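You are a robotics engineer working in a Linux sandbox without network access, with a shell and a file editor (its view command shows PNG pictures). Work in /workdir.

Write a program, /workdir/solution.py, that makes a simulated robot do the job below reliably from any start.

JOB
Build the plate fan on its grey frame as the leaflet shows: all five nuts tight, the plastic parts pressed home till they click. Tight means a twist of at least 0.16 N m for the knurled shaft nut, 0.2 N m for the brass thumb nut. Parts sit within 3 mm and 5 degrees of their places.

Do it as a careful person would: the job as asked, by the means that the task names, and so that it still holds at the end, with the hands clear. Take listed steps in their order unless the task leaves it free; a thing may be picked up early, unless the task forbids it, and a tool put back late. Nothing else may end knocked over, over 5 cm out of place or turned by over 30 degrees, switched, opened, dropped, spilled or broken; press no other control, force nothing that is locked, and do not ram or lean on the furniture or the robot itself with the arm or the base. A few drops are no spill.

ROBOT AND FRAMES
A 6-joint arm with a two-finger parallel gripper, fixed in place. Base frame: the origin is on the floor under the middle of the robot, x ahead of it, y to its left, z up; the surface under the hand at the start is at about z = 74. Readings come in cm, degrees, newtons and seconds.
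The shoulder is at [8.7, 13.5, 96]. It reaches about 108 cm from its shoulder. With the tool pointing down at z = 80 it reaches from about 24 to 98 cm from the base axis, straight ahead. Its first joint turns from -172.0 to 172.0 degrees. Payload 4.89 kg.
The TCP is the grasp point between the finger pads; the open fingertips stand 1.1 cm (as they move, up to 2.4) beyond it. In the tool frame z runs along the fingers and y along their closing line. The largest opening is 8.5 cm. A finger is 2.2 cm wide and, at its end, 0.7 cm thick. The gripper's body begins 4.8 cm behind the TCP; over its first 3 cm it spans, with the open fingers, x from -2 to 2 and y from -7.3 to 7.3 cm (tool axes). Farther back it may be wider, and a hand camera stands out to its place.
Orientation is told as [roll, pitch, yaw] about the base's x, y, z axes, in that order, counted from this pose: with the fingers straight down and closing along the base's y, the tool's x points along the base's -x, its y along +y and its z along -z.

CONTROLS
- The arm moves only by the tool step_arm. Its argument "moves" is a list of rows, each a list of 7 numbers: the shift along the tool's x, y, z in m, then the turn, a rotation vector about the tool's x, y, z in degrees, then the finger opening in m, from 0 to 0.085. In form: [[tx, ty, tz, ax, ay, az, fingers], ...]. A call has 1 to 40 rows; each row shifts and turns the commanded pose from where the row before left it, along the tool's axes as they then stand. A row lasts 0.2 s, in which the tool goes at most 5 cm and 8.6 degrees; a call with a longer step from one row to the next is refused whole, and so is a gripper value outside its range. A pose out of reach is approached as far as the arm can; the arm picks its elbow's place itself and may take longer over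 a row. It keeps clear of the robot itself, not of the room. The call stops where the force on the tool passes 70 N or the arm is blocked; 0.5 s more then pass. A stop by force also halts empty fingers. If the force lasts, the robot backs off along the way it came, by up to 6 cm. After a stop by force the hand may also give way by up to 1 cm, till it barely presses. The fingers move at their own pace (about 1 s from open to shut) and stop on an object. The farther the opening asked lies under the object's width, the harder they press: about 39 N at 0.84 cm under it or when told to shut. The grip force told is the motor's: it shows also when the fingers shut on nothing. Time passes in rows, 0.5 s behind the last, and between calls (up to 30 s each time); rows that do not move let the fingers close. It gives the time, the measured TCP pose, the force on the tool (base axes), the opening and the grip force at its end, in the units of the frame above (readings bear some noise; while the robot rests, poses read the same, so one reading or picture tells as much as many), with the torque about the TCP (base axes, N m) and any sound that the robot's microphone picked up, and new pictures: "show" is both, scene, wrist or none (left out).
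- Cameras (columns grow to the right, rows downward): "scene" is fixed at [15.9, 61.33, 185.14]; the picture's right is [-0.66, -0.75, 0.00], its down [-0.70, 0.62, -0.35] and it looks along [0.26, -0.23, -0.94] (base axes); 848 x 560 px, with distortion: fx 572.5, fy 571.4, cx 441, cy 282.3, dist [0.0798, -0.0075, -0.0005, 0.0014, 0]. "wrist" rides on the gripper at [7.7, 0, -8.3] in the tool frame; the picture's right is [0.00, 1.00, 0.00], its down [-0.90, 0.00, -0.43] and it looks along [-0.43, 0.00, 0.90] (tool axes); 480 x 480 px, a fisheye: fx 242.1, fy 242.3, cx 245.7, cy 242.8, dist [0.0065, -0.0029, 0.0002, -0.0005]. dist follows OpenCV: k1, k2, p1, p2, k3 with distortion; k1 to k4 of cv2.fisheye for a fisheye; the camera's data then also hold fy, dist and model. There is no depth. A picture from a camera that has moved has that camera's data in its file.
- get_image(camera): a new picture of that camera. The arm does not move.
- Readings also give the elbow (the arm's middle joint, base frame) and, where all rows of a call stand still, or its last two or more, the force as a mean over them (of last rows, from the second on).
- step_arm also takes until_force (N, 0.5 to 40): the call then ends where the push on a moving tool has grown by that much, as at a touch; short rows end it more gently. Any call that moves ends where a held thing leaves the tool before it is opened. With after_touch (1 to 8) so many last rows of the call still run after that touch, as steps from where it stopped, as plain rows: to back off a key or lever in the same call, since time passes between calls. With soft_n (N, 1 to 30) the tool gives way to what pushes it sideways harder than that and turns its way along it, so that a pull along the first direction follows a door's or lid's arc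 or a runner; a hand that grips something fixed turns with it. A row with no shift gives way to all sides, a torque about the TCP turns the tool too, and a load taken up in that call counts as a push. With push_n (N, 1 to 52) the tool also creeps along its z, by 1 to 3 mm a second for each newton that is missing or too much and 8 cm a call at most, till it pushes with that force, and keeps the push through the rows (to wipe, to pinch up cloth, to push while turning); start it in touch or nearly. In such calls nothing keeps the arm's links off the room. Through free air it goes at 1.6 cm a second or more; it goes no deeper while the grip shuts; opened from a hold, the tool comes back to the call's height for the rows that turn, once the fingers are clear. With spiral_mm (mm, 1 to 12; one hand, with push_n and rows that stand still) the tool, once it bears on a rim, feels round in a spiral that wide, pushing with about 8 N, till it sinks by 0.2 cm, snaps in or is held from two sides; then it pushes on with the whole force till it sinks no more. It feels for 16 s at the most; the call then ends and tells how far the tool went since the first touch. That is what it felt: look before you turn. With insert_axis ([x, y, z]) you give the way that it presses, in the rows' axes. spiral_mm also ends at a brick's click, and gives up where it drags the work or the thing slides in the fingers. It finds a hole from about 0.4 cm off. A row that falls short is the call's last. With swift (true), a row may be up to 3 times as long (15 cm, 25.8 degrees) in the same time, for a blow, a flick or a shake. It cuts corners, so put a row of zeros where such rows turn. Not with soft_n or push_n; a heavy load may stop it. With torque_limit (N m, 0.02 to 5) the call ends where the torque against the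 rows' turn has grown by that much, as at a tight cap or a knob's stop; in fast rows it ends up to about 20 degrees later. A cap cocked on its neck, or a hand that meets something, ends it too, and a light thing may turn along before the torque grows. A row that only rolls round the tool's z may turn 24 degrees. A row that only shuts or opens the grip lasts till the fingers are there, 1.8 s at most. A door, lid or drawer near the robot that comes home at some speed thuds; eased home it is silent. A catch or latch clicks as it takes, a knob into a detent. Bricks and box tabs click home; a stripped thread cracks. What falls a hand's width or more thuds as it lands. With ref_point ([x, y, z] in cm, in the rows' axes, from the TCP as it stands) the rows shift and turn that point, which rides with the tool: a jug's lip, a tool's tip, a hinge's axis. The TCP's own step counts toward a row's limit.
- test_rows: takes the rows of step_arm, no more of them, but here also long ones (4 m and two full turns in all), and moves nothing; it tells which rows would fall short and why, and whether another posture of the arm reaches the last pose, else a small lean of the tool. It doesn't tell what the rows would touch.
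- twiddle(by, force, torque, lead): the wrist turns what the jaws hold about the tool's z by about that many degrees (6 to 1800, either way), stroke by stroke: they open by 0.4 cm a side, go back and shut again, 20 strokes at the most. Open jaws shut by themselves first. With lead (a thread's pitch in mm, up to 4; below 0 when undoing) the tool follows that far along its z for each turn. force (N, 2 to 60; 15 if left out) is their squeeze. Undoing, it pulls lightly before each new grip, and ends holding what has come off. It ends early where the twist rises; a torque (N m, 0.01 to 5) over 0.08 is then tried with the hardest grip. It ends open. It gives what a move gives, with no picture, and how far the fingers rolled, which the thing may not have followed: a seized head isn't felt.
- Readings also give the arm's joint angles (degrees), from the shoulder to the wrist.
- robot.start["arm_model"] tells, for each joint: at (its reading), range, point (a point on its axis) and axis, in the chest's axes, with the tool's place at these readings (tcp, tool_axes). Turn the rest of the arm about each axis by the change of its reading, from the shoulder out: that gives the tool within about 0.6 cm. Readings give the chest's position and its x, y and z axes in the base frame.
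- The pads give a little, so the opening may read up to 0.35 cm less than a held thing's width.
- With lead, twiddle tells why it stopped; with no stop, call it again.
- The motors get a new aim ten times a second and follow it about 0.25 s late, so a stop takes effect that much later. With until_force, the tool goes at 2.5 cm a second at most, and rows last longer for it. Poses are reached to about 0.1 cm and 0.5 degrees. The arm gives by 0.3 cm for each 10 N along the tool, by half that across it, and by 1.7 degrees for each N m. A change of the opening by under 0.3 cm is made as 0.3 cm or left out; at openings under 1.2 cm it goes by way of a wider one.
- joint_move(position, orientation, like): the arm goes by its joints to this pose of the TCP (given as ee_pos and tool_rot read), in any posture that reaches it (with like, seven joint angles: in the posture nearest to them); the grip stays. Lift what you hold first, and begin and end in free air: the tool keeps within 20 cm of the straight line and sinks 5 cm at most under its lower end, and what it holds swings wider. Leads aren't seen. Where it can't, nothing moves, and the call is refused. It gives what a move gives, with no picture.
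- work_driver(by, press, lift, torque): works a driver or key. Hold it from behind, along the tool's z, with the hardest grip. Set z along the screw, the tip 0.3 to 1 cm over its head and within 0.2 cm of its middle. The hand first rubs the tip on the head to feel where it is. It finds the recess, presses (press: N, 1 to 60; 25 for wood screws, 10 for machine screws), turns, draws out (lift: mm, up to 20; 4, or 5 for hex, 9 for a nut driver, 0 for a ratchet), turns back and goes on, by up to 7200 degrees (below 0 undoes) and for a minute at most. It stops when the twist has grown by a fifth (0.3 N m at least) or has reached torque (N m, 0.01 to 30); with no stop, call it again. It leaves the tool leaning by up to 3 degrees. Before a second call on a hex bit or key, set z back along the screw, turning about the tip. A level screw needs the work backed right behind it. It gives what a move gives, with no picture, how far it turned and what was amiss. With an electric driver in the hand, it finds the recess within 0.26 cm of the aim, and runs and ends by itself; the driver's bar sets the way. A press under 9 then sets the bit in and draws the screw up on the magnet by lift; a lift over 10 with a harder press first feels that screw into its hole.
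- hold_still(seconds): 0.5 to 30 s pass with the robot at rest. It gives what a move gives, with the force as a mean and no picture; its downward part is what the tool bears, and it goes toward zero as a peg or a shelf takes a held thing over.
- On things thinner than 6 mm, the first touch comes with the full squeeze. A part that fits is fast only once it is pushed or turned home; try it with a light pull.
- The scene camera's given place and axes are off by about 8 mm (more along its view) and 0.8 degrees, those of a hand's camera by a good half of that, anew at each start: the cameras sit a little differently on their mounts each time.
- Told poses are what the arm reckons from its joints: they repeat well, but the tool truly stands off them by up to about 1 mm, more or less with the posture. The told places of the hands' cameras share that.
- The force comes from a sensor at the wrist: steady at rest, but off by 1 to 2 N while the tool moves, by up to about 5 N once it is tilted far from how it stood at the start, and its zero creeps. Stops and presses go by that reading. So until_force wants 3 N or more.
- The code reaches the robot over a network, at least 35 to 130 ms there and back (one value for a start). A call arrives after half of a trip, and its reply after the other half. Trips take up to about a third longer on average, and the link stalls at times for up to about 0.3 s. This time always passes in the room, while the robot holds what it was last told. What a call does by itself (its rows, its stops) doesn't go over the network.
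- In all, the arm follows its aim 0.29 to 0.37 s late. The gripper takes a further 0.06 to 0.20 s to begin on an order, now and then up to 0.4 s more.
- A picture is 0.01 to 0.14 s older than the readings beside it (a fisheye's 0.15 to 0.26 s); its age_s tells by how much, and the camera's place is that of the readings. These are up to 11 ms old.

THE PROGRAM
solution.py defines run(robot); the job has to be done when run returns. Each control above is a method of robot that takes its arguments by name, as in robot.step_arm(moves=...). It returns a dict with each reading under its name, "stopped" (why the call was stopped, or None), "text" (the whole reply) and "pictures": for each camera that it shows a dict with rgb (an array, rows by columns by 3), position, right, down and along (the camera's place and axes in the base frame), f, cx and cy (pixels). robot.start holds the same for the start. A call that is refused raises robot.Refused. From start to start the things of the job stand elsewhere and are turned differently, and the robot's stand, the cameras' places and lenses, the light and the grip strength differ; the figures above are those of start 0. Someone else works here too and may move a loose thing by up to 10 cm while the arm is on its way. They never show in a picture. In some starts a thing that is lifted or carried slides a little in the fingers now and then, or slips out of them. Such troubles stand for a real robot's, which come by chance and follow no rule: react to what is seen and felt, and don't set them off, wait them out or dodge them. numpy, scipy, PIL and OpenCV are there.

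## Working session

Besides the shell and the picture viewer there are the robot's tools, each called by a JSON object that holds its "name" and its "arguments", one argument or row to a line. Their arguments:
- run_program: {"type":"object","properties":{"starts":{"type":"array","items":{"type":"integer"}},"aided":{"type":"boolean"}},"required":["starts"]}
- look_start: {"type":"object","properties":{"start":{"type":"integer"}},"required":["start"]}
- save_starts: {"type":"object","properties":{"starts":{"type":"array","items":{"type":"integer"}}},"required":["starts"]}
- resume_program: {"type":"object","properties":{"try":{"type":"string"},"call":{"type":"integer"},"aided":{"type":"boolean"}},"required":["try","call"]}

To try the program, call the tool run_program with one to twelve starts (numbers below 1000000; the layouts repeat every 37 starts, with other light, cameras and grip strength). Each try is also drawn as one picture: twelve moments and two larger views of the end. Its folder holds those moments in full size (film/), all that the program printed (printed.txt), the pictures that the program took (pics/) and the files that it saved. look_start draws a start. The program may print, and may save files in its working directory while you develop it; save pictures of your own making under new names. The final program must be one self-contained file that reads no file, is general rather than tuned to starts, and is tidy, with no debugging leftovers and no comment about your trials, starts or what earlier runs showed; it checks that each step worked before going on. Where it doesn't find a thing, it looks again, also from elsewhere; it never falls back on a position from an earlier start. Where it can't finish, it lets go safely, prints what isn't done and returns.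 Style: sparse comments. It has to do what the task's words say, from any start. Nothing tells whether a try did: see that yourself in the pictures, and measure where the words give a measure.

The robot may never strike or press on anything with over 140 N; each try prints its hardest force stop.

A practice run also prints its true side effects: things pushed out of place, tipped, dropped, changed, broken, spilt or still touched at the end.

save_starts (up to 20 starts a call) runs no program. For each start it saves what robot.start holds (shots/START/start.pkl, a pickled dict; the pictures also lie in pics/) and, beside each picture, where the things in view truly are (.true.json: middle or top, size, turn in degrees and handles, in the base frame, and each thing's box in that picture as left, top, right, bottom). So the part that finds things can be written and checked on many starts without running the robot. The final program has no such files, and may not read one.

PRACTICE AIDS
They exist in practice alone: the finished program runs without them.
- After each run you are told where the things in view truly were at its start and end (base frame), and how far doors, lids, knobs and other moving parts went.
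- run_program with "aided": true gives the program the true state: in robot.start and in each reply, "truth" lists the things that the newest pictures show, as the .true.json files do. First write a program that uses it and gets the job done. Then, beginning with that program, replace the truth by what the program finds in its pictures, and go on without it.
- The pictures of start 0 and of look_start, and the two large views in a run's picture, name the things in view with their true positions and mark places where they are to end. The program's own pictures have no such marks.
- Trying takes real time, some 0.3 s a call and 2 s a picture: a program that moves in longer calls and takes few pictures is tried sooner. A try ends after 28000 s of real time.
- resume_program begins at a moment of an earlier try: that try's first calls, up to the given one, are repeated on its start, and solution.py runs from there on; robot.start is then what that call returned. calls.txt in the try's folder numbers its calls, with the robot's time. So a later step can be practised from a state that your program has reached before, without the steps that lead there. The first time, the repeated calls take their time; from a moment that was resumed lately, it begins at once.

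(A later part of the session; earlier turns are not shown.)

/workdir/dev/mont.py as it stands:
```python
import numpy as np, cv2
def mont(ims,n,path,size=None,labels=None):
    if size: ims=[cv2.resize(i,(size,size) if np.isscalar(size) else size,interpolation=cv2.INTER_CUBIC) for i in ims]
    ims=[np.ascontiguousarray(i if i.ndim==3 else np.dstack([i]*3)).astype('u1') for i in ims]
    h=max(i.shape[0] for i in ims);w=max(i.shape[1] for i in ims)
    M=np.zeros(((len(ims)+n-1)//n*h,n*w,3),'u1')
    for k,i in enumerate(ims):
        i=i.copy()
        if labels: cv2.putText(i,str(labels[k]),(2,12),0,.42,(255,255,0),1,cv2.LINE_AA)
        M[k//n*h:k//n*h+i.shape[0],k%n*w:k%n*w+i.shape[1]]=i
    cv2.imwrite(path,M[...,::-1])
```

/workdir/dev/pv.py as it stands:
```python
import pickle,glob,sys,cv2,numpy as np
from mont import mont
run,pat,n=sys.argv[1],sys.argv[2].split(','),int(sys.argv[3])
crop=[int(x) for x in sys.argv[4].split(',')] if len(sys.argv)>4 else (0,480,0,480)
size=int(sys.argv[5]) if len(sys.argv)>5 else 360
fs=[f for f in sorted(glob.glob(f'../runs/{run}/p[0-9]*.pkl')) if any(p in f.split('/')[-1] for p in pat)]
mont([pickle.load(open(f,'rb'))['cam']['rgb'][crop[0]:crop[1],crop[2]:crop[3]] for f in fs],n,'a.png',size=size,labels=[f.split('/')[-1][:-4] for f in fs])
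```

{"name": "run_program", "arguments": {
  "starts": [2,9,7,6,3,10],
  "aided": true
}}

```text
start 2: the program ran to its end; ended at 1297 s after 648 calls; force stops 0; side effects: none; picture: runs/017_start2/film.png
truly, at the start (base frame, cm): plate fan frame middle [55.3, 31.4, 79.5], turned -89.0 degrees; small stator middle [40.9, 5.6, 75.2], turned 173.0 degrees; sealed bearing middle [30.1, 58.4, 74.5], turned -120.0 degrees; sealed bearing middle [37.8, 47.4, 74.5], turned -75.0 degrees; brass spacer middle [28.9, 13.5, 74.6], turned -32.0 degrees; small rotor middle [59.6, -9.6, 76.9], turned -43.0 degrees; guard sleeve middle [35.2, 34.5, 75.8], turned 177.0 degrees; guard sleeve middle [37.2, 62.0, 75.8], turned 51.0 degrees; guard sleeve middle [31.1, 35.1, 75.8], turned 31.0 degrees; guard sleeve middle [36.4, 56.5, 75.8], turned -168.0 degrees; small wire guard middle [59.9, 58.3, 76.5], turned 68.0 degrees; knurled shaft nut middle [36.9, 15.4, 74.8], turned -28.0 degrees; blue impeller middle [57.1, 7.1, 75.6], turned -92.0 degrees; white nose cap middle [48.5, -8.1, 75.0], turned 151.0 degrees; terminal block middle [37.8, 24.9, 75.1], turned 105.0 degrees; small capacitor middle [30.4, 51.2, 75.3], turned -105.0 degrees
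truly, at the end (base frame, cm): plate fan frame middle [55.2, 31.4, 79.5], turned -89.0 degrees; small rotor middle [55.2, 34.5, 77.8], turned -22.0 degrees; guard sleeve middle [35.2, 34.5, 75.8], turned 177.0 degrees; guard sleeve middle [37.2, 62.0, 75.8], turned 51.0 degrees; guard sleeve middle [31.1, 35.1, 75.8], turned 31.0 degrees; guard sleeve middle [36.4, 56.5, 75.8], turned -168.0 degrees; small wire guard middle [59.9, 58.3, 76.5], turned 68.0 degrees; blue impeller middle [55.2, 34.4, 79.1], turned -81.0 degrees; white nose cap middle [55.2, 34.5, 81.7], turned 179.0 degrees; terminal block middle [67.4, 10.4, 75.1], turned 165.0 degrees; small capacitor middle [30.4, 51.2, 75.3], turned -105.0 degrees; terminal cover middle [32.4, -5.4, 75.9], turned -59.0 degrees; brass thumb nut middle [41.5, 52.7, 74.8], turned -96.0 degrees; brass thumb nut middle [30.9, 83.7, 74.8], turned -141.0 degrees; brass thumb nut middle [42.4, 67.1, 74.8], turned -24.0 degrees; brass thumb nut middle [50.1, 73.2, 74.8], turned -145.0 degrees
Stopped: the terminal block could not be picked up. Not fitted: terminal block, capacitor, cover, sleeve, sleeve, sleeve, sleeve, guard, thumb nut, thumb nut, thumb nut, thumb nut.
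real 1139s

start 9: the program ran to its end; ended at 1209 s after 515 calls; force stops 0; side effects: none; picture: runs/017_start9/film.png
truly, at the start (base frame, cm): plate fan frame middle [71.3, 53.0, 79.5], turned -91.0 degrees; small stator middle [48.1, 28.4, 75.2], turned 127.0 degrees; sealed bearing middle [55.3, 51.8, 74.5], turned -12.0 degrees; sealed bearing middle [43.7, 78.2, 74.5], turned -130.0 degrees; brass spacer middle [55.3, 32.1, 74.6], turned -162.0 degrees; small rotor middle [56.8, 24.4, 76.9], turned -93.0 degrees; guard sleeve middle [47.6, 50.6, 75.8], turned -88.0 degrees; guard sleeve middle [58.1, 66.0, 75.8], turned 73.0 degrees; guard sleeve middle [49.5, 78.5, 75.8], turned 135.0 degrees; guard sleeve middle [54.8, 62.5, 75.8], turned 169.0 degrees; small wire guard middle [68.6, 79.0, 76.5], turned -87.0 degrees; knurled shaft nut middle [46.2, 18.0, 74.8], turned 127.0 degrees; blue impeller middle [70.9, 29.8, 75.6], turned -92.0 degrees; white nose cap middle [56.5, 11.4, 75.0], turned 144.0 degrees; terminal block middle [64.2, 19.3, 75.1], turned 27.0 degrees; small capacitor middle [47.3, 84.5, 75.3], turned -54.0 degrees
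truly, at the end (base frame, cm): plate fan frame middle [71.2, 53.0, 79.5], turned -91.0 degrees; small rotor middle [71.3, 56.1, 77.8], turned -84.0 degrees; guard sleeve middle [47.6, 50.6, 75.8], turned -88.0 degrees; guard sleeve middle [58.1, 66.0, 75.8], turned 73.0 degrees; guard sleeve middle [49.5, 78.5, 75.8], turned 135.0 degrees; guard sleeve middle [54.8, 62.5, 75.8], turned 169.0 degrees; small wire guard middle [68.6, 79.0, 76.5], turned -87.0 degrees; blue impeller middle [71.3, 56.0, 79.1], turned -103.0 degrees; white nose cap middle [71.3, 56.2, 81.8], turned -167.0 degrees; terminal block middle [60.4, 2.1, 75.1], turned -15.0 degrees; small capacitor middle [47.3, 84.5, 75.3], turned -54.0 degrees; terminal cover middle [85.9, 9.8, 75.9], turned -38.0 degrees; brass thumb nut middle [44.7, 64.3, 74.8], turned 15.0 degrees; brass thumb nut middle [49.0, 57.3, 74.8], turned -165.0 degrees; brass thumb nut middle [51.8, 71.0, 74.8], turned 34.0 degrees; brass thumb nut middle [55.9, 84.1, 74.8], turned 170.0 degrees
Stopped: the terminal block could not be picked up. Not fitted: terminal block, capacitor, cover, sleeve, sleeve, sleeve, sleeve, guard, thumb nut, thumb nut, thumb nut, thumb nut.
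real 1069s

start 7: the program ran to its end; ended at 1211 s after 534 calls; force stops 0; side effects: none; picture: runs/017_start7/film.png
truly, at the start (base frame, cm): plate fan frame middle [50.9, 56.7, 79.5], turned -45.0 degrees; small stator middle [62.7, 30.0, 75.2], turned 39.0 degrees; sealed bearing middle [20.1, 64.3, 74.5], turned -2.0 degrees; sealed bearing middle [33.1, 53.1, 74.5], turned -143.0 degrees; brass spacer middle [55.8, 71.8, 74.6], turned -176.0 degrees; small rotor middle [67.4, 16.9, 76.9], turned -79.0 degrees; guard sleeve middle [41.5, 76.7, 75.8], turned 104.0 degrees; guard sleeve middle [23.7, 54.0, 75.8], turned -33.0 degrees; guard sleeve middle [34.1, 45.7, 75.8], turned 123.0 degrees; guard sleeve middle [20.4, 77.5, 75.8], turned -108.0 degrees; small wire guard middle [30.9, 89.9, 76.5], turned -31.0 degrees; knurled shaft nut middle [27.3, 51.2, 74.8], turned 84.0 degrees; blue impeller middle [75.1, 43.0, 75.6], turned -37.0 degrees; white nose cap middle [52.2, 34.7, 75.0], turned -129.0 degrees; terminal block middle [45.0, 39.9, 75.1], turned 45.0 degrees; small capacitor middle [12.8, 79.7, 75.3], turned -130.0 degrees
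truly, at the end (base frame, cm): plate fan frame middle [50.5, 56.4, 79.5], turned -53.0 degrees; small rotor middle [48.6, 58.9, 77.8], turned -15.0 degrees; guard sleeve middle [41.5, 76.7, 75.8], turned 104.0 degrees; guard sleeve middle [23.7, 54.0, 75.8], turned -33.0 degrees; guard sleeve middle [34.1, 45.7, 75.8], turned 123.0 degrees; guard sleeve middle [20.4, 77.5, 75.8], turned -108.0 degrees; small wire guard middle [30.9, 89.9, 76.5], turned -31.0 degrees; blue impeller middle [48.8, 58.9, 79.1], turned -20.0 degrees; white nose cap middle [48.6, 58.9, 81.7], turned -61.0 degrees; terminal block middle [54.0, 28.0, 74.9], turned 75.0 degrees; small capacitor middle [12.8, 79.7, 75.3], turned -130.0 degrees; terminal cover middle [83.4, 20.6, 75.9], turned 15.0 degrees; brass thumb nut middle [16.7, 68.8, 74.8], turned 95.0 degrees; brass thumb nut middle [22.4, 59.0, 74.8], turned -77.0 degrees; brass thumb nut middle [35.2, 72.7, 74.8], turned -153.0 degrees; brass thumb nut middle [10.5, 87.3, 74.8], turned 114.0 degrees
Stopped: the terminal block could not be picked up. Not fitted: terminal block, capacitor, cover, sleeve, sleeve, sleeve, sleeve, guard, thumb nut, thumb nut, thumb nut, thumb nut.
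real 1081s

start 6: the program ran to its end; ended at 1417 s after 615 calls; force stops 0; side effects: none; picture: runs/017_start6/film.png
truly, at the start (base frame, cm): plate fan frame middle [62.0, -21.6, 79.5], turned -142.0 degrees; small stator middle [37.7, -22.0, 75.2], turned 56.0 degrees; sealed bearing middle [66.5, 2.8, 74.5], turned 96.0 degrees; sealed bearing middle [40.8, -15.0, 74.5], turned -150.0 degrees; brass spacer middle [61.1, -0.2, 74.6], turned 180.0 degrees; small rotor middle [26.7, -41.6, 76.9], turned 118.0 degrees; guard sleeve middle [58.9, 4.0, 75.8], turned 175.0 degrees; guard sleeve middle [69.8, -3.9, 75.8], turned 18.0 degrees; guard sleeve middle [73.1, 1.5, 75.8], turned 1.0 degrees; guard sleeve middle [65.5, 9.5, 75.8], turned 142.0 degrees; small wire guard middle [92.3, 1.0, 76.5], turned -30.0 degrees; knurled shaft nut middle [39.2, -34.1, 74.8], turned -90.0 degrees; blue impeller middle [47.3, -46.0, 75.6], turned -165.0 degrees; white nose cap middle [27.1, -55.6, 75.0], turned 67.0 degrees; terminal block middle [32.9, -26.7, 75.1], turned 167.0 degrees; small capacitor middle [53.5, -9.3, 75.3], turned 37.0 degrees
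truly, at the end (base frame, cm): plate fan frame middle [62.0, -21.6, 79.5], turned -142.0 degrees; small rotor middle [64.5, -19.7, 77.8], turned 4.0 degrees; guard sleeve middle [58.9, 4.0, 75.8], turned 175.0 degrees; guard sleeve middle [69.8, -3.9, 75.8], turned 18.0 degrees; guard sleeve middle [73.1, 1.5, 75.8], turned 1.0 degrees; guard sleeve middle [65.5, 9.5, 75.8], turned 142.0 degrees; small wire guard middle [92.3, 1.0, 76.5], turned -30.0 degrees; blue impeller middle [64.4, -19.8, 79.1], turned -158.0 degrees; white nose cap middle [64.5, -19.7, 81.7], turned 95.0 degrees; terminal block middle [23.4, -57.8, 75.1], turned 120.0 degrees; small capacitor middle [53.5, -9.3, 75.3], turned 37.0 degrees; terminal cover middle [41.2, -67.0, 75.9], turned -130.0 degrees; brass thumb nut middle [76.9, -6.4, 74.8], turned 159.0 degrees; brass thumb nut middle [77.2, -30.2, 74.8], turned -135.0 degrees; brass thumb nut middle [79.8, 15.6, 74.8], turned 56.0 degrees; brass thumb nut middle [87.1, 23.8, 74.8], turned 12.0 degrees
Stopped: the terminal block could not be picked up. Not fitted: terminal block, capacitor, cover, sleeve, sleeve, sleeve, sleeve, guard, thumb nut, thumb nut, thumb nut, thumb nut.
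real 1197s

start 3: the program ran to its end; ended at 1228 s after 536 calls; force stops 0; side effects: none; picture: runs/017_start3/film.png
truly, at the start (base frame, cm): plate fan frame middle [55.9, 37.2, 79.5], turned -96.0 degrees; small stator middle [38.9, 3.0, 75.2], turned 79.0 degrees; sealed bearing middle [34.0, 66.1, 74.5], turned 139.0 degrees; sealed bearing middle [75.4, 49.4, 74.5], turned 102.0 degrees; brass spacer middle [44.2, 74.9, 74.6], turned -54.0 degrees; small rotor middle [39.8, 15.4, 76.9], turned -72.0 degrees; guard sleeve middle [33.8, 37.7, 75.8], turned 45.0 degrees; guard sleeve middle [50.2, 80.4, 75.8], turned 106.0 degrees; guard sleeve middle [48.3, 55.2, 75.8], turned 61.0 degrees; guard sleeve middle [46.5, 70.8, 75.8], turned -176.0 degrees; small wire guard middle [64.7, 68.1, 76.5], turned -76.0 degrees; knurled shaft nut middle [37.7, 31.7, 74.8], turned -53.0 degrees; blue impeller middle [60.5, 14.4, 75.6], turned -90.0 degrees; white nose cap middle [71.6, -6.9, 75.0], turned -169.0 degrees; terminal block middle [65.5, -0.2, 75.1], turned -120.0 degrees; small capacitor middle [40.7, 42.4, 75.3], turned 115.0 degrees
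truly, at the end (base frame, cm): plate fan frame middle [55.8, 37.2, 79.5], turned -96.0 degrees; small rotor middle [56.2, 40.3, 77.8], turned -78.0 degrees; guard sleeve middle [33.8, 37.7, 75.8], turned 45.0 degrees; guard sleeve middle [50.2, 80.4, 75.8], turned 106.0 degrees; guard sleeve middle [48.3, 55.2, 75.8], turned 61.0 degrees; guard sleeve middle [46.5, 70.8, 75.8], turned -176.0 degrees; small wire guard middle [64.7, 68.1, 76.5], turned -76.0 degrees; blue impeller middle [56.2, 40.2, 79.1], turned -96.0 degrees; white nose cap middle [56.2, 40.3, 81.7], turned -154.0 degrees; terminal block middle [74.3, -11.8, 75.1], turned -90.0 degrees; small capacitor middle [40.7, 42.4, 75.3], turned 115.0 degrees; terminal cover middle [43.1, -9.5, 75.9], turned -158.0 degrees; brass thumb nut middle [35.5, 84.7, 74.8], turned -60.0 degrees; brass thumb nut middle [39.0, 76.7, 74.8], turned 172.0 degrees; brass thumb nut middle [39.6, 66.9, 74.8], turned 46.0 degrees; brass thumb nut middle [48.7, 65.1, 74.8], turned -170.0 degrees
Stopped: the terminal block could not be picked up. Not fitted: terminal block, capacitor, cover, sleeve, sleeve, sleeve, sleeve, guard, thumb nut, thumb nut, thumb nut, thumb nut.
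real 1034s

start 10: the program ran to its end; ended at 1349 s after 556 calls; force stops 0; side effects: none; picture: runs/017_start10/film.png
truly, at the start (base frame, cm): plate fan frame middle [51.5, 37.4, 79.5], turned 2.0 degrees; small stator middle [47.8, 17.2, 75.2], turned 174.0 degrees; sealed bearing middle [46.3, 55.3, 74.5], turned -134.0 degrees; sealed bearing middle [37.5, 60.8, 74.5], turned 69.0 degrees; brass spacer middle [37.7, 73.8, 74.6], turned 55.0 degrees; small rotor middle [39.0, -5.2, 76.9], turned -169.0 degrees; guard sleeve middle [45.9, 83.7, 75.8], turned -74.0 degrees; guard sleeve middle [51.4, 76.4, 75.8], turned -15.0 degrees; guard sleeve middle [44.6, 65.4, 75.8], turned 146.0 degrees; guard sleeve middle [34.5, 87.0, 75.8], turned 153.0 degrees; small wire guard middle [67.1, 66.1, 76.5], turned 32.0 degrees; knurled shaft nut middle [58.9, 19.8, 74.8], turned -11.0 degrees; blue impeller middle [60.5, 9.4, 75.6], turned -90.0 degrees; white nose cap middle [48.9, -9.2, 75.0], turned 69.0 degrees; terminal block middle [59.5, -8.0, 75.1], turned -89.0 degrees; small capacitor middle [51.1, 62.9, 75.3], turned -32.0 degrees
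truly, at the end (base frame, cm): plate fan frame middle [51.4, 37.4, 79.5], turned 2.0 degrees; small rotor middle [48.3, 37.4, 77.8], turned 73.0 degrees; guard sleeve middle [45.9, 83.7, 75.8], turned -74.0 degrees; guard sleeve middle [51.4, 76.4, 75.8], turned -15.0 degrees; guard sleeve middle [44.6, 65.4, 75.8], turned 146.0 degrees; guard sleeve middle [34.5, 87.0, 75.8], turned 153.0 degrees; small wire guard middle [67.1, 66.1, 76.5], turned 32.0 degrees; blue impeller middle [48.3, 37.2, 79.1], turned -98.0 degrees; white nose cap middle [48.3, 37.4, 81.7], turned -39.0 degrees; terminal block middle [78.4, -22.6, 75.1], turned 45.0 degrees; small capacitor middle [51.1, 62.9, 75.3], turned -32.0 degrees; terminal cover middle [76.7, -10.3, 75.9], turned 27.0 degrees; brass thumb nut middle [34.9, 49.9, 74.8], turned 26.0 degrees; brass thumb nut middle [48.0, 71.0, 74.8], turned -94.0 degrees; brass thumb nut middle [34.6, 30.1, 74.8], turned 126.0 degrees; brass thumb nut middle [39.1, 67.5, 74.8], turned 124.0 degrees
Stopped: the terminal block could not be picked up. Not fitted: terminal block, capacitor, cover, sleeve, sleeve, sleeve, sleeve, guard, thumb nut, thumb nut, thumb nut, thumb nut.
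real 1099s
```

```bash
cd /workdir; cat > dev/ev.py <<'E'
import sys,glob,re
# anomalies in the events of a run
for d in sorted(glob.glob(f'/workdir/runs/{sys.argv[1]}*')):
    L=open(d+'/events.txt').read().split('\n'); print('==',d.split('/')[-1],sum('DONE' in l for l in L),'done',[l for l in L if 'DONE' in l][-1:][0].split('real')[1] if any('DONE' in l for l in L) else '')
    skip=sys.argv[2] if len(sys.argv)>2 else '@@@'
    for l in L:
        w=l.split()
        if len(w)<2: continue
        if re.search(skip,l): break
        bad='False' in l or 'RAISED' in l or w[1] in('put_down','way_nearer','recover') or (w[1]=='slide' and w[-1]!='0') or (w[1] in('survey','find_frame') and int(w[0])>80)
        if w[1]=='fit_frame':
            m=re.search(r'\) ([\d.]+) (\d+)\) d\((\S+) (\S+) (\S+)\)',l); sh,met,dx,dy,dt=map(float,m.groups()); n=sum('DONE' in q for q in L[:L.index(l)])
            bad=sh<(0.4 if n>=15 else 0.65) or abs(dx)>.12 or abs(dy)>.12 or abs(dt)>.6
        if w[1]=='fit_part': bad=float(w[-1])<0.5
        if bad: print('  ',l[:150])
E
python3 dev/ev.py 017 "terminal block"; grep -h -o "heard[^|]*" runs/017*/log.txt | sort | uniq -c; grep -h -o "stopped[^|]*" runs/017*/log.txt | cut -c1-70| sed 's/[0-9.]\+/N/g' | sort | uniq -c
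```

```text
== 017_start10 8 done  798s cpu 117s
   116 slide view -> 1 
   185 survey 16 36 -> None 
   199 fit_part rotor d(0.04 -0.14 0.00) 0.48
== 017_start2 8 done  844s cpu 92s
   196 put_down (44.22 14.52 74.00) -> None 
   257 fit_part rotor d(-0.07 -0.01 0.00) 0.35
   380 fit_part nose cap d(-0.01 -0.26 0.00) 0.00
   380 grasp nose cap (48.50 -8.04 0.00) G((48.50 -8.04 2.34) 330.00 0 5.20) -> False gap 6.88 yaw -30 tilt 0 
== 017_start3 8 done  728s cpu 76s
   58 slide view -> 1 
   172 fit_part rotor d(0.03 -0.01 0.00) 0.43
== 017_start6 8 done  898s cpu 96s
   90 fit_part bearing d(0.00 0.00 0.00) 0.00
   90 grasp bearing (66.41 2.83 0.00) G((66.41 2.83 2.52) 120.00 0 3.20) -> False gap 4.85 yaw 120 tilt -0 
   119 put_down (71.43 14.31 74.00) -> None 
   215 fit_part rotor d(0.02 0.01 0.00) 0.48
   230 insert rotor@(0.0, 0.0) -> False 
   231 put_down -> None 
   242 fit_part rotor d(-0.01 -0.02 0.00) 0.48
   246 insert rotor@(0.0, 0.0) -> False 
   248 put_down -> None 
   261 fit_part rotor d(0.04 -0.01 0.00) 0.47
== 017_start7 8 done  776s cpu 75s
   153 slide view -> 1 
   174 fit_part rotor d(0.03 0.06 0.00) 0.49
   232 fit_frame view -> ((48.62 58.91 307.35) 0.94 555) d(-0.11 0.00 -7.46)
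== 017_start9 8 done  765s cpu 70s
   117 slide view -> 1 
   155 fit_part rotor d(0.00 -0.03 0.00) 0.47
   161 fit_part rotor d(-0.00 -0.03 0.00) 0.46
     12 heard: snap
      1 heard: thud 
    108 stopped in row N: the force on the tool changed by as much as was ask
     15 stopped in row N: the force on the tool changed by as much as was aske
      1 stopped in row N: the held thing left the tool; the commanded pose is
     10 stopped in row N: the held thing left the tool; the commanded pose is 
      6 stopped: the twist at the wrist rose to the torque asked for
```

```bash
cd /workdir; for s in 2 3 6 7 9 10; do echo == $s; grep -E "left the tool|thud" runs/017_start$s/log.txt | cut -c1-330; done; sed -n '/^208 /,/^270 /p' runs/017_start6/log.txt | cut -c1-150
```

```text
== 2
365 step 5  p[55.15, 34.51, 11.26] r[-0.1, -0.1, 0.6] F[-0.1, 0.2, 0.3] M[-0.03, 0.01, -0.01] g4.48/0.0 | joints allow a turn about the tool's z of: [150.0, -190.0] | stopped in row 3: the held thing left the tool; the commanded pose is now the measured one
== 3
270 step 5  p[56.16, 40.24, 11.27] r[0.1, -0.1, -5.7] F[-1.0, -0.3, 0.0] M[0.07, -0.09, -0.01] g4.44/0.1 | joints allow a turn about the tool's z of: [140.0, -200.0] | stopped in row 3: the held thing left the tool; the commanded pose is now the measured one
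== 6
230 step 16  p[39.43, -34.22, 18.92] r[-0.2, -0.2, -69.1] F[-0.5, -0.1, -0.4] M[-0.02, -0.05, 0.01] g2.63/0.0 | joints allow a turn about the tool's z of: [160.0, -180.0] | heard: thud | stopped in row 5: the held thing left the tool; the commanded pose is now the measured one
246 step 9  p[25.04, -40.94, 13.76] r[-0.1, -0.3, -79.9] F[0.3, 0.4, -1.1] M[-0.08, 0.06, 0.01] g2.63/0.0 | joints allow a turn about the tool's z of: [170.0, -170.0] | stopped in row 6: the held thing left the tool; the commanded pose is now the measured one
346 step 5  p[64.49, -19.65, 11.31] r[-0.1, 0.0, -52.5] F[0.0, 0.3, -0.7] M[-0.08, 0.03, 0.01] g4.48/0.1 | joints allow a turn about the tool's z of: [150.0, -190.0] | stopped in row 3: the held thing left the tool; the commanded pose is now the measured one
== 7
266 step 5  p[48.54, 58.96, 10.98] r[-0.1, -0.3, 37.4] F[0.1, -0.1, 0.0] M[0.04, 0.02, -0.01] g4.52/0.1 | joints allow a turn about the tool's z of: [160.0, -180.0] | stopped in row 3: the held thing left the tool; the commanded pose is now the measured one
439 step 20 {'until_force': 6} p[71.02, 21.85, 9.75] r[0.0, 15.4, 0.1] F[-0.5, -0.7, 0.0] M[0.11, -0.11, -0.01] g1.48/0.1 | joints allow a turn about the tool's z of: [160.0, -180.0] | stopped in row 14: the held thing left the tool; the commanded pose is now the measured one
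486 step 21 {'until_force': 4} p[61.02, 21.71, 4.94] r[0.0, 15.0, -14.7] F[-0.4, -0.3, -0.2] M[0.07, -0.09, 0.03] g1.48/0.0 | joints allow a turn about the tool's z of: [150.0, -190.0] | stopped in row 8: the held thing left the tool; the commanded pose is now the measured one
530 step 9  p[55.1, 27.68, 13.02] r[-0.3, 14.8, -14.6] F[-0.2, -0.9, -0.9] M[0.16, -0.02, -0.03] g1.48/0.0 | joints allow a turn about the tool's z of: [140.0, -200.0] | stopped in row 7: the held thing left the tool; the commanded pose is now the measured one
== 9
252 step 5  p[71.3, 56.07, 12.16] r[0.0, -0.1, -1.1] F[0.5, 0.0, 0.2] M[0.02, 0.08, 0.0] g4.49/0.0 | joints allow a turn about the tool's z of: [140.0, -200.0] | stopped in row 4: the held thing left the tool; the commanded pose is now the measured one
== 10
288 step 5  p[48.37, 37.37, 11.79] r[-0.1, 0.0, 1.5] F[1.1, 0.5, -0.8] M[-0.08, 0.16, -0.03] g4.46/0.0 | joints allow a turn about the tool's z of: [140.0, -200.0] | stopped in row 3: the held thing left the tool; the commanded pose is now the measured one
208 step 3 {'push_n': 5} p[64.44, -19.72, 7.99] r[-0.2, 0.0, -52.5] F[-0.9, 0.8, 4.3] M[-0.05, 0.02, 0.03] g3.15/32.8 | joints allow a turn about the 
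# 208 lower bearing@(0.0, 0.0) -> True foot 5.39 F [-1.1, 0.9, 4.9]
# 208 insert bearing@(0.0, 0.0) -> True 
209 step 1  p[64.44, -19.72, 7.99] r[-0.2, 0.1, -52.5] F[0.0, 0.3, 0.2] M[-0.07, 0.0, 0.02] g4.25/0.0 | joints allow a turn about the tool's z of: [15
210 step 6  p[64.43, -19.67, 15.72] r[-0.2, 0.1, -52.5] F[0.0, 0.2, -1.2] M[-0.06, 0.01, -0.01] g4.25/0.0 | joints allow a turn about the tool's z of:
# 210 DONE bearing@(0.0, 0.0) real 464s cpu 67s
211 step 1  p[64.45, -19.63, 16.08] r[-0.2, 0.1, -52.5] F[-0.1, 0.0, -0.9] M[-0.04, 0.0, 0.0] g4.25/0.1 | joints allow a turn about the tool's z of: [
212 step 6  p[69.19, -25.75, 16.13] r[-0.2, 0.1, -52.5] F[0.2, -0.3, 0.0] M[0.0, 0.06, 0.01] g4.25/0.0 | joints allow a turn about the tool's z of: [1
213 get_  {'camera': 'wrist'}
# 213 fit_frame view -> ((64.42 -19.68 217.82) 0.93 584) d(-0.02 -0.01 -0.01)
214 step 17  p[28.0, -49.3, 16.06] r[-0.2, -0.2, -80.1] F[0.1, 0.1, 0.0] M[-0.06, 0.05, 0.02] g4.25/0.1 | joints allow a turn about the tool's z of: [
215 get_  {'camera': 'wrist'}
# 215 fit_part rotor d(0.02 0.01 0.00) 0.48
# 215 locate rotor -> (26.73 -41.59 0.00) 
216 test 2 
# 216 plan_grasp rotor (26.73 -41.59 0.00) -> G((26.73 -41.59 5.71) 280.00 0 4.15) 
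217 step 1  p[28.01, -49.29, 16.07] r[-0.2, -0.2, -80.1] F[-0.1, 0.1, -0.1] M[-0.07, 0.03, 0.01] g5.77/0.0 | joints allow a turn about the tool's z of
218 step 6  p[26.69, -41.51, 16.02] r[-0.2, -0.2, -80.1] F[0.2, 0.1, -0.2] M[-0.07, 0.06, 0.02] g5.77/0.0 | joints allow a turn about the tool's z of:
219 step 14 {'until_force': 6} p[26.68, -41.55, 9.25] r[-0.2, -0.2, -80.1] F[0.5, -0.1, -0.1] M[-0.02, 0.09, 0.03] g5.77/0.1 | joints allow a turn abo
220 step 4  p[26.69, -41.54, 8.68] r[-0.2, -0.2, -80.1] F[0.2, -0.3, -0.1] M[0.0, 0.06, 0.01] g5.77/0.1 | joints allow a turn about the tool's z of: [
221 step 4  p[26.69, -41.52, 8.71] r[-0.2, -0.2, -80.1] F[0.2, 0.2, -0.5] M[-0.08, 0.05, 0.02] g5.77/0.0 | joints allow a turn about the tool's z of: 
222 step 4  p[26.71, -41.65, 8.74] r[-0.2, -0.2, -80.1] F[0.1, 0.2, -0.4] M[-0.06, 0.02, 0.02] g5.77/0.0 | joints allow a turn about the tool's z of: 
223 step 4  p[26.76, -41.54, 8.7] r[-0.2, -0.2, -80.1] F[0.2, 0.2, -0.3] M[-0.06, 0.06, 0.01] g5.77/0.0 | joints allow a turn about the tool's z of: [
224 step 4  p[26.7, -41.58, 8.66] r[-0.2, -0.2, -80.1] F[0.0, 0.2, -0.2] M[-0.07, 0.01, 0.0] g5.77/0.1 | joints allow a turn about the tool's z of: [1
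225 get_  {'camera': 'wrist'}
# 225 fit_part rotor d(0.02 0.00 0.00) 0.52
226 step 10 {'until_force': 5} p[26.69, -41.58, 5.76] r[-0.2, -0.2, -80.1] F[0.4, 0.2, -0.3] M[-0.05, 0.08, 0.03] g5.77/0.0 | joints allow a turn abou
227 step 1  p[26.69, -41.57, 5.77] r[-0.1, -0.2, -80.1] F[0.6, 0.4, -0.2] M[-0.06, 0.1, 0.04] g4.14/32.5 | joints allow a turn about the tool's z of: 
# 227 close_on G((26.73 -41.59 5.71) 280.00 0 4.15) -> True 
228 get_  {'camera': 'wrist'}
229 step 9  p[26.76, -41.57, 18.77] r[-0.2, -0.2, -80.1] F[0.0, -0.3, -2.8] M[0.01, 0.02, 0.0] g4.14/32.9 | joints allow a turn about the tool's z of:
# 229 grasp rotor (26.73 -41.59 0.00) G((26.73 -41.59 5.71) 280.00 0 4.15) -> True gap 4.14 yaw -80 tilt -0 (-0.01 0.00 5.77)
230 step 16  p[39.43, -34.22, 18.92] r[-0.2, -0.2, -69.1] F[-0.5, -0.1, -0.4] M[-0.02, -0.05, 0.01] g2.63/0.0 | joints allow a turn about the tool's z
# 230 insert rotor@(0.0, 0.0) -> False 
231 step 1  p[39.42, -34.22, 18.91] r[-0.2, -0.1, -69.1] F[-0.2, -0.1, -0.2] M[-0.03, -0.01, 0.01] g5.14/0.0 | joints allow a turn about the tool's z 
# 231 put_down -> None 
232 step 12  p[69.19, -25.69, 16.04] r[0.0, 0.0, -52.2] F[-0.2, 0.2, -0.3] M[-0.06, -0.01, 0.03] g5.14/0.1 | joints allow a turn about the tool's z of
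233 get_  {'camera': 'wrist'}
# 233 fit_frame view -> ((64.42 -19.70 217.87) 0.93 585) d(-0.00 -0.02 0.05)
234 step 17  p[28.09, -49.13, 15.95] r[-0.1, -0.2, -79.9] F[-0.2, -0.2, 0.1] M[-0.02, 0.0, 0.03] g5.14/0.0 | joints allow a turn about the tool's z of
235 get_  {'camera': 'wrist'}
# 235 fit_part rotor d(-0.11 0.02 0.00) 0.56
# 235 locate rotor -> (25.02 -40.97 0.00) 
236 test 2 
# 236 plan_grasp rotor (25.02 -40.97 0.00) -> G((25.02 -40.97 5.71) 280.00 0 4.15) 
237 step 1  p[28.1, -49.13, 15.95] r[-0.1, -0.2, -79.9] F[0.0, -0.1, -0.1] M[-0.01, 0.02, 0.02] g5.77/0.0 | joints allow a turn about the tool's z of:
238 step 6  p[24.99, -40.93, 15.98] r[-0.1, -0.2, -79.9] F[-0.1, 0.0, -0.5] M[-0.03, 0.02, 0.02] g5.77/0.1 | joints allow a turn about the tool's z of
239 step 14 {'until_force': 6} p[25.01, -40.98, 9.2] r[-0.1, -0.2, -79.9] F[-0.2, 0.3, 0.1] M[-0.05, 0.01, 0.03] g5.77/0.0 | joints allow a turn about
240 step 4  p[24.99, -40.97, 8.63] r[-0.1, -0.2, -79.9] F[0.4, 0.2, -0.2] M[-0.05, 0.08, 0.02] g5.77/0.0 | joints allow a turn about the tool's z of: 
241 step 4  p[25.0, -40.97, 8.67] r[-0.1, -0.2, -79.9] F[0.4, 0.1, -0.2] M[-0.03, 0.08, 0.02] g5.77/0.1 | joints allow a turn about the tool's z of: [
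242 get_  {'camera': 'wrist'}
# 242 fit_part rotor d(-0.01 -0.02 0.00) 0.48
243 step 10 {'until_force': 5} p[25.02, -40.99, 5.66] r[-0.1, -0.2, -79.9] F[0.2, 0.1, -0.2] M[-0.06, 0.06, 0.02] g5.77/0.1 | joints allow a turn abou
244 step 1  p[25.02, -40.98, 5.67] r[-0.1, -0.2, -79.9] F[0.0, 0.2, 0.0] M[-0.08, 0.07, 0.03] g4.14/32.7 | joints allow a turn about the tool's z of: 
# 244 close_on G((25.02 -40.97 5.71) 280.00 0 4.15) -> True 
245 get_  {'camera': 'wrist'}
246 step 9  p[25.04, -40.94, 13.76] r[-0.1, -0.3, -79.9] F[0.3, 0.4, -1.1] M[-0.08, 0.06, 0.01] g2.63/0.0 | joints allow a turn about the tool's z of:
# 246 grasp rotor (25.02 -40.97 0.00) G((25.02 -40.97 5.71) 280.00 0 4.15) -> True gap 2.63 yaw -80 tilt -0 (0.03 0.00 5.67)
# 246 insert rotor@(0.0, 0.0) -> False 
247 step 1  p[25.04, -40.93, 13.78] r[-0.1, -0.3, -79.9] F[0.3, 0.2, -0.9] M[-0.05, 0.06, 0.0] g5.14/0.0 | joints allow a turn about the tool's z of: 
248 step 2  p[25.03, -40.93, 15.98] r[-0.1, -0.3, -79.9] F[0.0, -0.1, -1.2] M[-0.02, 0.04, 0.0] g5.14/0.0 | joints allow a turn about the tool's z of:
# 248 put_down -> None 
249 step 17  p[69.15, -25.65, 15.96] r[-0.4, -0.2, -52.1] F[0.0, 0.2, -0.3] M[-0.06, 0.03, 0.02] g5.14/0.1 | joints allow a turn about the tool's z of
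250 get_  {'camera': 'wrist'}
# 250 fit_frame view -> ((64.42 -19.67 217.85) 0.96 602) d(0.00 0.02 -0.02)
251 step 17  p[26.07, -48.58, 15.93] r[-0.1, -0.6, -82.2] F[0.5, -0.1, 0.0] M[-0.01, 0.09, 0.03] g5.14/0.1 | joints allow a turn about the tool's z of
252 step 4  p[26.12, -48.57, 16.0] r[-0.2, 0.1, -82.2] F[0.1, 0.1, -0.3] M[-0.05, 0.04, 0.01] g5.14/0.1 | joints allow a turn about the tool's z of: [
253 get_  {'camera': 'wrist'}
# 253 fit_part rotor d(-0.05 -0.03 0.00) 0.53
# 253 locate rotor -> (25.06 -42.20 0.00) 
254 test 2 
# 254 plan_grasp rotor (25.06 -42.20 0.00) -> G((25.06 -42.20 5.71) 280.00 0 4.15) 
255 step 1  p[26.11, -48.57, 16.01] r[0.2, 0.5, -82.2] F[0.1, 0.0, -0.3] M[-0.06, 0.0, 0.01] g5.77/0.1 | joints allow a turn about the tool's z of: [1
256 step 5  p[25.0, -42.2, 15.92] r[-0.2, -0.2, -80.1] F[0.1, -0.2, -0.1] M[-0.01, 0.02, 0.01] g5.77/0.0 | joints allow a turn about the tool's z of: 
257 step 14 {'until_force': 6} p[25.03, -42.21, 9.19] r[-0.2, -0.2, -80.1] F[-0.1, 0.0, 0.2] M[-0.05, 0.0, 0.02] g5.77/0.1 | joints allow a turn about
258 step 4  p[25.04, -42.24, 8.63] r[-0.2, -0.2, -80.1] F[0.4, 0.2, -0.4] M[-0.06, 0.09, 0.03] g5.77/0.2 | joints allow a turn about the tool's z of: 
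259 step 4  p[25.04, -42.22, 8.64] r[-0.2, -0.2, -80.1] F[0.6, 0.3, 0.0] M[-0.06, 0.13, 0.01] g5.77/0.1 | joints allow a turn about the tool's z of: [
260 step 4  p[25.04, -42.18, 8.7] r[-0.2, -0.2, -80.1] F[0.4, -0.1, 0.1] M[-0.01, 0.09, 0.01] g5.77/0.1 | joints allow a turn about the tool's z of: [
261 get_  {'camera': 'wrist'}
# 261 fit_part rotor d(0.04 -0.01 0.00) 0.47
262 step 10 {'until_force': 5} p[25.03, -42.18, 5.65] r[-0.2, -0.2, -80.1] F[0.1, -0.1, 0.0] M[-0.02, 0.04, 0.01] g5.77/0.1 | joints allow a turn abou
263 step 1  p[25.04, -42.18, 5.67] r[-0.2, -0.2, -80.1] F[0.2, -0.1, 0.1] M[0.03, 0.0, 0.03] g4.14/32.4 | joints allow a turn about the tool's z of: [
# 263 close_on G((25.06 -42.20 5.71) 280.00 0 4.15) -> True 
264 get_  {'camera': 'wrist'}
265 step 9  p[25.06, -42.12, 18.61] r[-0.2, -0.2, -80.1] F[0.2, 0.4, -2.2] M[-0.09, 0.06, 0.0] g4.14/33.2 | joints allow a turn about the tool's z of:
# 265 grasp rotor (25.06 -42.20 0.00) G((25.06 -42.20 5.71) 280.00 0 4.15) -> True gap 4.14 yaw -80 tilt -0 (-0.00 0.00 5.67)
266 step 16  p[64.33, -19.57, 18.36] r[-0.2, 0.0, -52.0] F[0.4, 0.3, -2.3] M[-0.08, 0.06, 0.03] g4.14/32.7 | joints allow a turn about the tool's z of
267 step 8 {'until_force': 6} p[64.38, -19.56, 14.68] r[-0.2, 0.0, -51.9] F[0.5, -0.1, -1.9] M[-0.02, 0.11, 0.03] g4.14/33.2 | joints allow a turn abo
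268 step 4  p[64.44, -19.67, 14.08] r[-0.2, 0.0, -51.9] F[0.3, 0.1, -1.6] M[-0.05, 0.05, 0.0] g4.14/33.2 | joints allow a turn about the tool's z of: 
269 get_  {'camera': 'wrist'}
# 269 slide view -> 0 
# 269 fit_frame view (3 2 1.50) -> ((64.41 -19.70 217.85) 0.89 334) d(-0.01 -0.02 0.00)
# 269 frame_stayed view (0.00 0.00) -> True 
270 step 12 {'until_force': 4} p[64.47, -19.69, 10.71] r[-0.1, 0.0, -51.9] F[0.3, 0.3, -1.7] M[-0.07, 0.06, 0.01] g4.14/32.9 | joints allow a turn abo
```

```bash
cd /workdir; for s in 2 3 6 7 9 10; do echo == $s; grep -E " twid" runs/017_start$s/log.txt | cut -c50-330; grep -A8 "tighten" runs/017_start$s/events.txt | grep -E "fit_frame" | head -1; done; grep -E "feel_top|press" runs/017_start*/events.txt | cut -d: -f2 | awk '{print $2,$3,$4,$5,$6,$7,$8,$9,$10,$11,$12}' | sort | cut -c1-100; grep -A45 "^4[23][0-9] locate" runs/017_start7/events.txt | grep -E "locate|put_down|grasp t" | cut -c1-150
```

```text
== 2
23} p[55.17, 34.49, 9.6] r[0.0, 0.7, -129.5] F[-0.1, -0.3, -0.1] M[0.05, 0.0, 0.01] g4.0/0.0 | fingers rolled: 1030.0 | strokes: 7
23} p[55.1, 34.51, 9.41] r[0.9, 0.6, -129.9] F[0.2, -0.2, 0.8] M[0.03, 0.06, -0.01] g4.09/0.0 | fingers rolled: 900.0 | strokes: 6
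23} p[55.11, 34.5, 9.36] r[-0.6, -0.6, 57.6] F[0.3, 0.2, 0.1] M[-0.02, 0.07, -0.01] g4.09/0.1 | fingers rolled: 228.0 | strokes: 4 | stopped: the twist at the wrist rose to the torque asked for
325 fit_frame view -> ((55.15 34.53 270.72) 0.92 544) d(-0.04 0.03 -0.13)
== 3
23} p[56.17, 40.2, 9.47] r[-0.4, 0.7, -125.4] F[-0.5, -0.8, -0.6] M[0.15, -0.01, -0.01] g4.07/0.1 | fingers rolled: 1020.0 | strokes: 7
23} p[56.14, 40.23, 9.37] r[-0.3, 0.4, -125.3] F[-0.6, -0.7, -0.1] M[0.13, -0.05, -0.01] g4.07/0.1 | fingers rolled: 900.0 | strokes: 6
23} p[56.14, 40.19, 9.39] r[0.7, -0.9, 58.2] F[-0.5, -0.6, -0.3] M[0.1, -0.05, -0.01] g4.05/0.1 | fingers rolled: 230.0 | strokes: 4 | stopped: the twist at the wrist rose to the torque asked for
231 fit_frame view -> ((56.15 40.23 264.33) 0.96 555) d(-0.00 0.00 0.06)
== 6
23} p[64.47, -19.59, 9.43] r[1.0, 0.1, 178.8] F[-0.1, 0.1, -0.9] M[-0.08, 0.02, 0.02] g4.11/0.1 | fingers rolled: 1030.0 | strokes: 7
23} p[64.42, -19.61, 9.01] r[0.4, -0.3, 178.8] F[0.3, -0.1, 0.0] M[-0.01, 0.06, 0.02] g4.07/0.1 | fingers rolled: 900.0 | strokes: 6
23} p[64.36, -19.65, 9.03] r[-0.4, 0.6, -4.3] F[-0.3, 0.0, -0.4] M[-0.04, 0.02, 0.01] g4.07/0.0 | fingers rolled: 228.0 | strokes: 4 | stopped: the twist at the wrist rose to the torque asked for
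314 fit_frame view -> ((64.47 -19.66 217.40) 0.95 559) d(0.03 0.05 -0.40)
== 7
23} p[48.73, 58.95, 9.5] r[-0.1, -0.1, -104.4] F[0.3, -0.1, -0.8] M[-0.01, 0.05, -0.01] g4.08/0.1 | fingers rolled: 1050.0 | strokes: 7
23} p[48.69, 58.82, 9.18] r[-0.1, -0.1, -104.3] F[0.1, -0.3, -0.2] M[0.05, 0.02, 0.01] g4.08/0.0 | fingers rolled: 900.0 | strokes: 6
23} p[48.66, 58.95, 9.06] r[-0.1, 0.0, 44.5] F[0.2, -0.4, -0.1] M[0.1, 0.02, 0.02] g4.08/0.0 | fingers rolled: 203.0 | strokes: 4 | stopped: the twist at the wrist rose to the torque asked for
232 fit_frame view -> ((48.62 58.91 307.35) 0.94 555) d(-0.11 0.00 -7.46)
== 9
23} p[71.31, 56.05, 9.67] r[-0.8, -0.5, -120.5] F[0.1, 0.5, 0.6] M[-0.05, 0.01, -0.02] g4.09/0.1 | fingers rolled: 1020.0 | strokes: 7
23} p[71.32, 56.09, 9.42] r[0.1, -0.1, -120.0] F[0.1, 0.1, 0.3] M[0.04, 0.01, -0.01] g4.09/0.0 | fingers rolled: 900.0 | strokes: 6
23} p[71.3, 56.08, 9.33] r[0.2, 0.1, 56.7] F[1.0, 0.5, 0.4] M[-0.06, 0.13, 0.0] g4.09/0.0 | fingers rolled: 226.0 | strokes: 4 | stopped: the twist at the wrist rose to the torque asked for
214 fit_frame view -> ((71.29 56.05 269.03) 0.90 515) d(-0.08 -0.05 0.08)
== 10
23} p[48.44, 37.35, 9.6] r[-0.8, 0.2, -117.9] F[0.8, 0.1, -0.9] M[0.03, 0.14, -0.01] g4.1/0.2 | fingers rolled: 1020.0 | strokes: 7
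23} p[48.38, 37.34, 9.34] r[0.0, 0.3, -127.7] F[1.1, 0.6, -1.1] M[-0.1, 0.11, -0.02] g4.1/0.2 | fingers rolled: 910.0 | strokes: 6
23} p[48.38, 37.33, 9.3] r[0.3, 0.1, 55.6] F[0.8, 0.2, -0.3] M[0.01, 0.14, -0.02] g4.1/0.0 | fingers rolled: 226.0 | strokes: 4 | stopped: the twist at the wrist rose to the torque asked for
250 fit_frame view -> ((48.37 37.35 1.49) 0.91 495) d(-0.06 0.02 -0.10)
feel_top impeller@(0.0, 0.0) -> 3.65      
feel_top impeller@(0.0, 0.0) -> 3.66      
feel_top impeller@(0.0, 0.0) -> 3.68      
feel_top impeller@(0.0, 0.0) -> 3.68      
feel_top impeller@(0.0, 0.0) -> 3.69      
feel_top impeller@(0.0, 0.0) -> 3.70      
feel_top nose cap@(0.0, 0.0) -> 6.76     
feel_top nose cap@(0.0, 0.0) -> 6.81     
feel_top nose cap@(0.0, 0.0) -> 6.83     
feel_top nose cap@(0.0, 0.0) -> 6.83     
feel_top nose cap@(0.0, 0.0) -> 6.84     
feel_top nose cap@(0.0, 0.0) -> 6.86     
feel_top shaft nut@(0.0, 0.0) -> 6.42     
feel_top shaft nut@(0.0, 0.0) -> 6.45     
feel_top shaft nut@(0.0, 0.0) -> 6.48     
feel_top shaft nut@(0.0, 0.0) -> 6.48     
feel_top shaft nut@(0.0, 0.0) -> 6.49     
feel_top shaft nut@(0.0, 0.0) -> 6.49     
press impeller@(0.0, 0.0) -> None F [-2.8, -4.0, 17.9] h 8.69
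press impeller@(0.0, 0.0) -> None F [-3.7, -0.9, 23.4] h 8.86
press impeller@(0.0, 0.0) -> None F [-4.6, 0.2, 23.6] h 8.87
press impeller@(0.0, 0.0) -> None F [-4.7, -3.6, 24.7] h 8.85
press impeller@(0.0, 0.0) -> None F [-4.8, -0.4, 26.8] h 8.86
press impeller@(0.0, 0.0) -> None F [-5.2, 3.8, 24.4] h 8.80
press nose cap@(0.0, 0.0) -> None F [-0.9, -0.5, 8.8] h
press nose cap@(0.0, 0.0) -> None F [-0.9, 0.4, 9.1] h
press nose cap@(0.0, 0.0) -> None F [-2.1, -2.2, 10.5] h
press nose cap@(0.0, 0.0) -> None F [-3.0, -1.4, 17.1] h
press nose cap@(0.0, 0.0) -> None F [-3.2, -1.2, 9.7] h
press nose cap@(0.0, 0.0) -> None F [1.2, 0.1, 1.4] h
421 locate terminal block -> (62.71 21.88 91.30) 
422 plan_grasp terminal block (62.71 21.88 91.30) -> G((63.06 21.89 3.45) 361.30 15 3.00) 
436 grasp terminal block (62.71 21.88 91.30) G((63.06 21.89 3.45) 361.30 15 3.00) -> True gap 2.99 yaw 1 tilt 15 (-0.54 -0.00 3.38)
441 put_down (70.63 21.90 74.00) -> None 
443 locate terminal block -> (72.50 21.77 87.34) 
444 plan_grasp terminal block (72.50 21.77 87.34) -> G((72.85 21.75 3.45) 357.34 15 3.00) 
459 grasp terminal block (72.50 21.77 87.34) G((72.85 21.75 3.45) 357.34 15 3.00) -> True gap 2.99 yaw -3 tilt 15 (-0.56 0.00 3.49)
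466 put_down (66.63 27.90 74.00) -> None 
468 locate terminal block -> (66.35 27.82 105.32) 
469 plan_grasp terminal block (66.35 27.82 105.32) -> G((66.69 27.91 3.45) 375.32 15 3.00) 
481 grasp terminal block (66.35 27.82 105.32) G((66.69 27.91 3.45) 375.32 15 3.00) -> True gap 2.99 yaw 15 tilt 15 (-0.55 0.00 3.41)
488 put_down (60.63 21.90 74.00) -> None 
490 locate terminal block -> (60.49 22.06 75.15) 
491 plan_grasp terminal block (60.49 22.06 75.15) -> G((60.82 21.97 3.45) 345.15 15 3.00) 
506 grasp terminal block (60.49 22.06 75.15) G((60.82 21.97 3.45) 345.15 15 3.00) -> True gap 2.99 yaw -15 tilt 15 (-0.56 0.00 3.42)
513 put_down (54.63 27.90 74.00) -> None 
515 locate terminal block -> (54.75 27.77 75.47) 
516 plan_grasp terminal block (54.75 27.77 75.47) -> G((55.08 27.68 3.45) 345.47 15 3.00) 
530 grasp terminal block (54.75 27.77 75.47) G((55.08 27.68 3.45) 345.47 15 3.00) -> True gap 1.48 yaw -15 tilt 15 (-0.52 0.00 3.37)
533 put_down (60.63 21.90 74.00) -> None 
```

```bash
cd /workdir/dev; ls ../runs/017_start7 | grep -E "p0[45]" | tr '\n' ' '; python3 pv.py 017_start7 p04,p05 7 0,480,0,480 230
```

```text
p0400_locate.pkl p0403_free_spot.pkl p0408_grasp.pkl p0411_grasp.pkl p0421_locate.pkl p0424_free_spot.pkl p0432_grasp.pkl p0435_grasp.pkl p0443_locate.pkl p0447_free_spot.pkl p0455_grasp.pkl p0458_grasp.pkl p0468_locate.pkl p0471_free_spot.pkl p0477_grasp.pkl p0480_grasp.pkl p0490_locate.pkl p0494_free_spot.pkl p0502_grasp.pkl p0505_grasp.pkl p0515_locate.pkl p0518_free_spot.pkl p0526_grasp.pkl p0529_grasp.pkl 
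```

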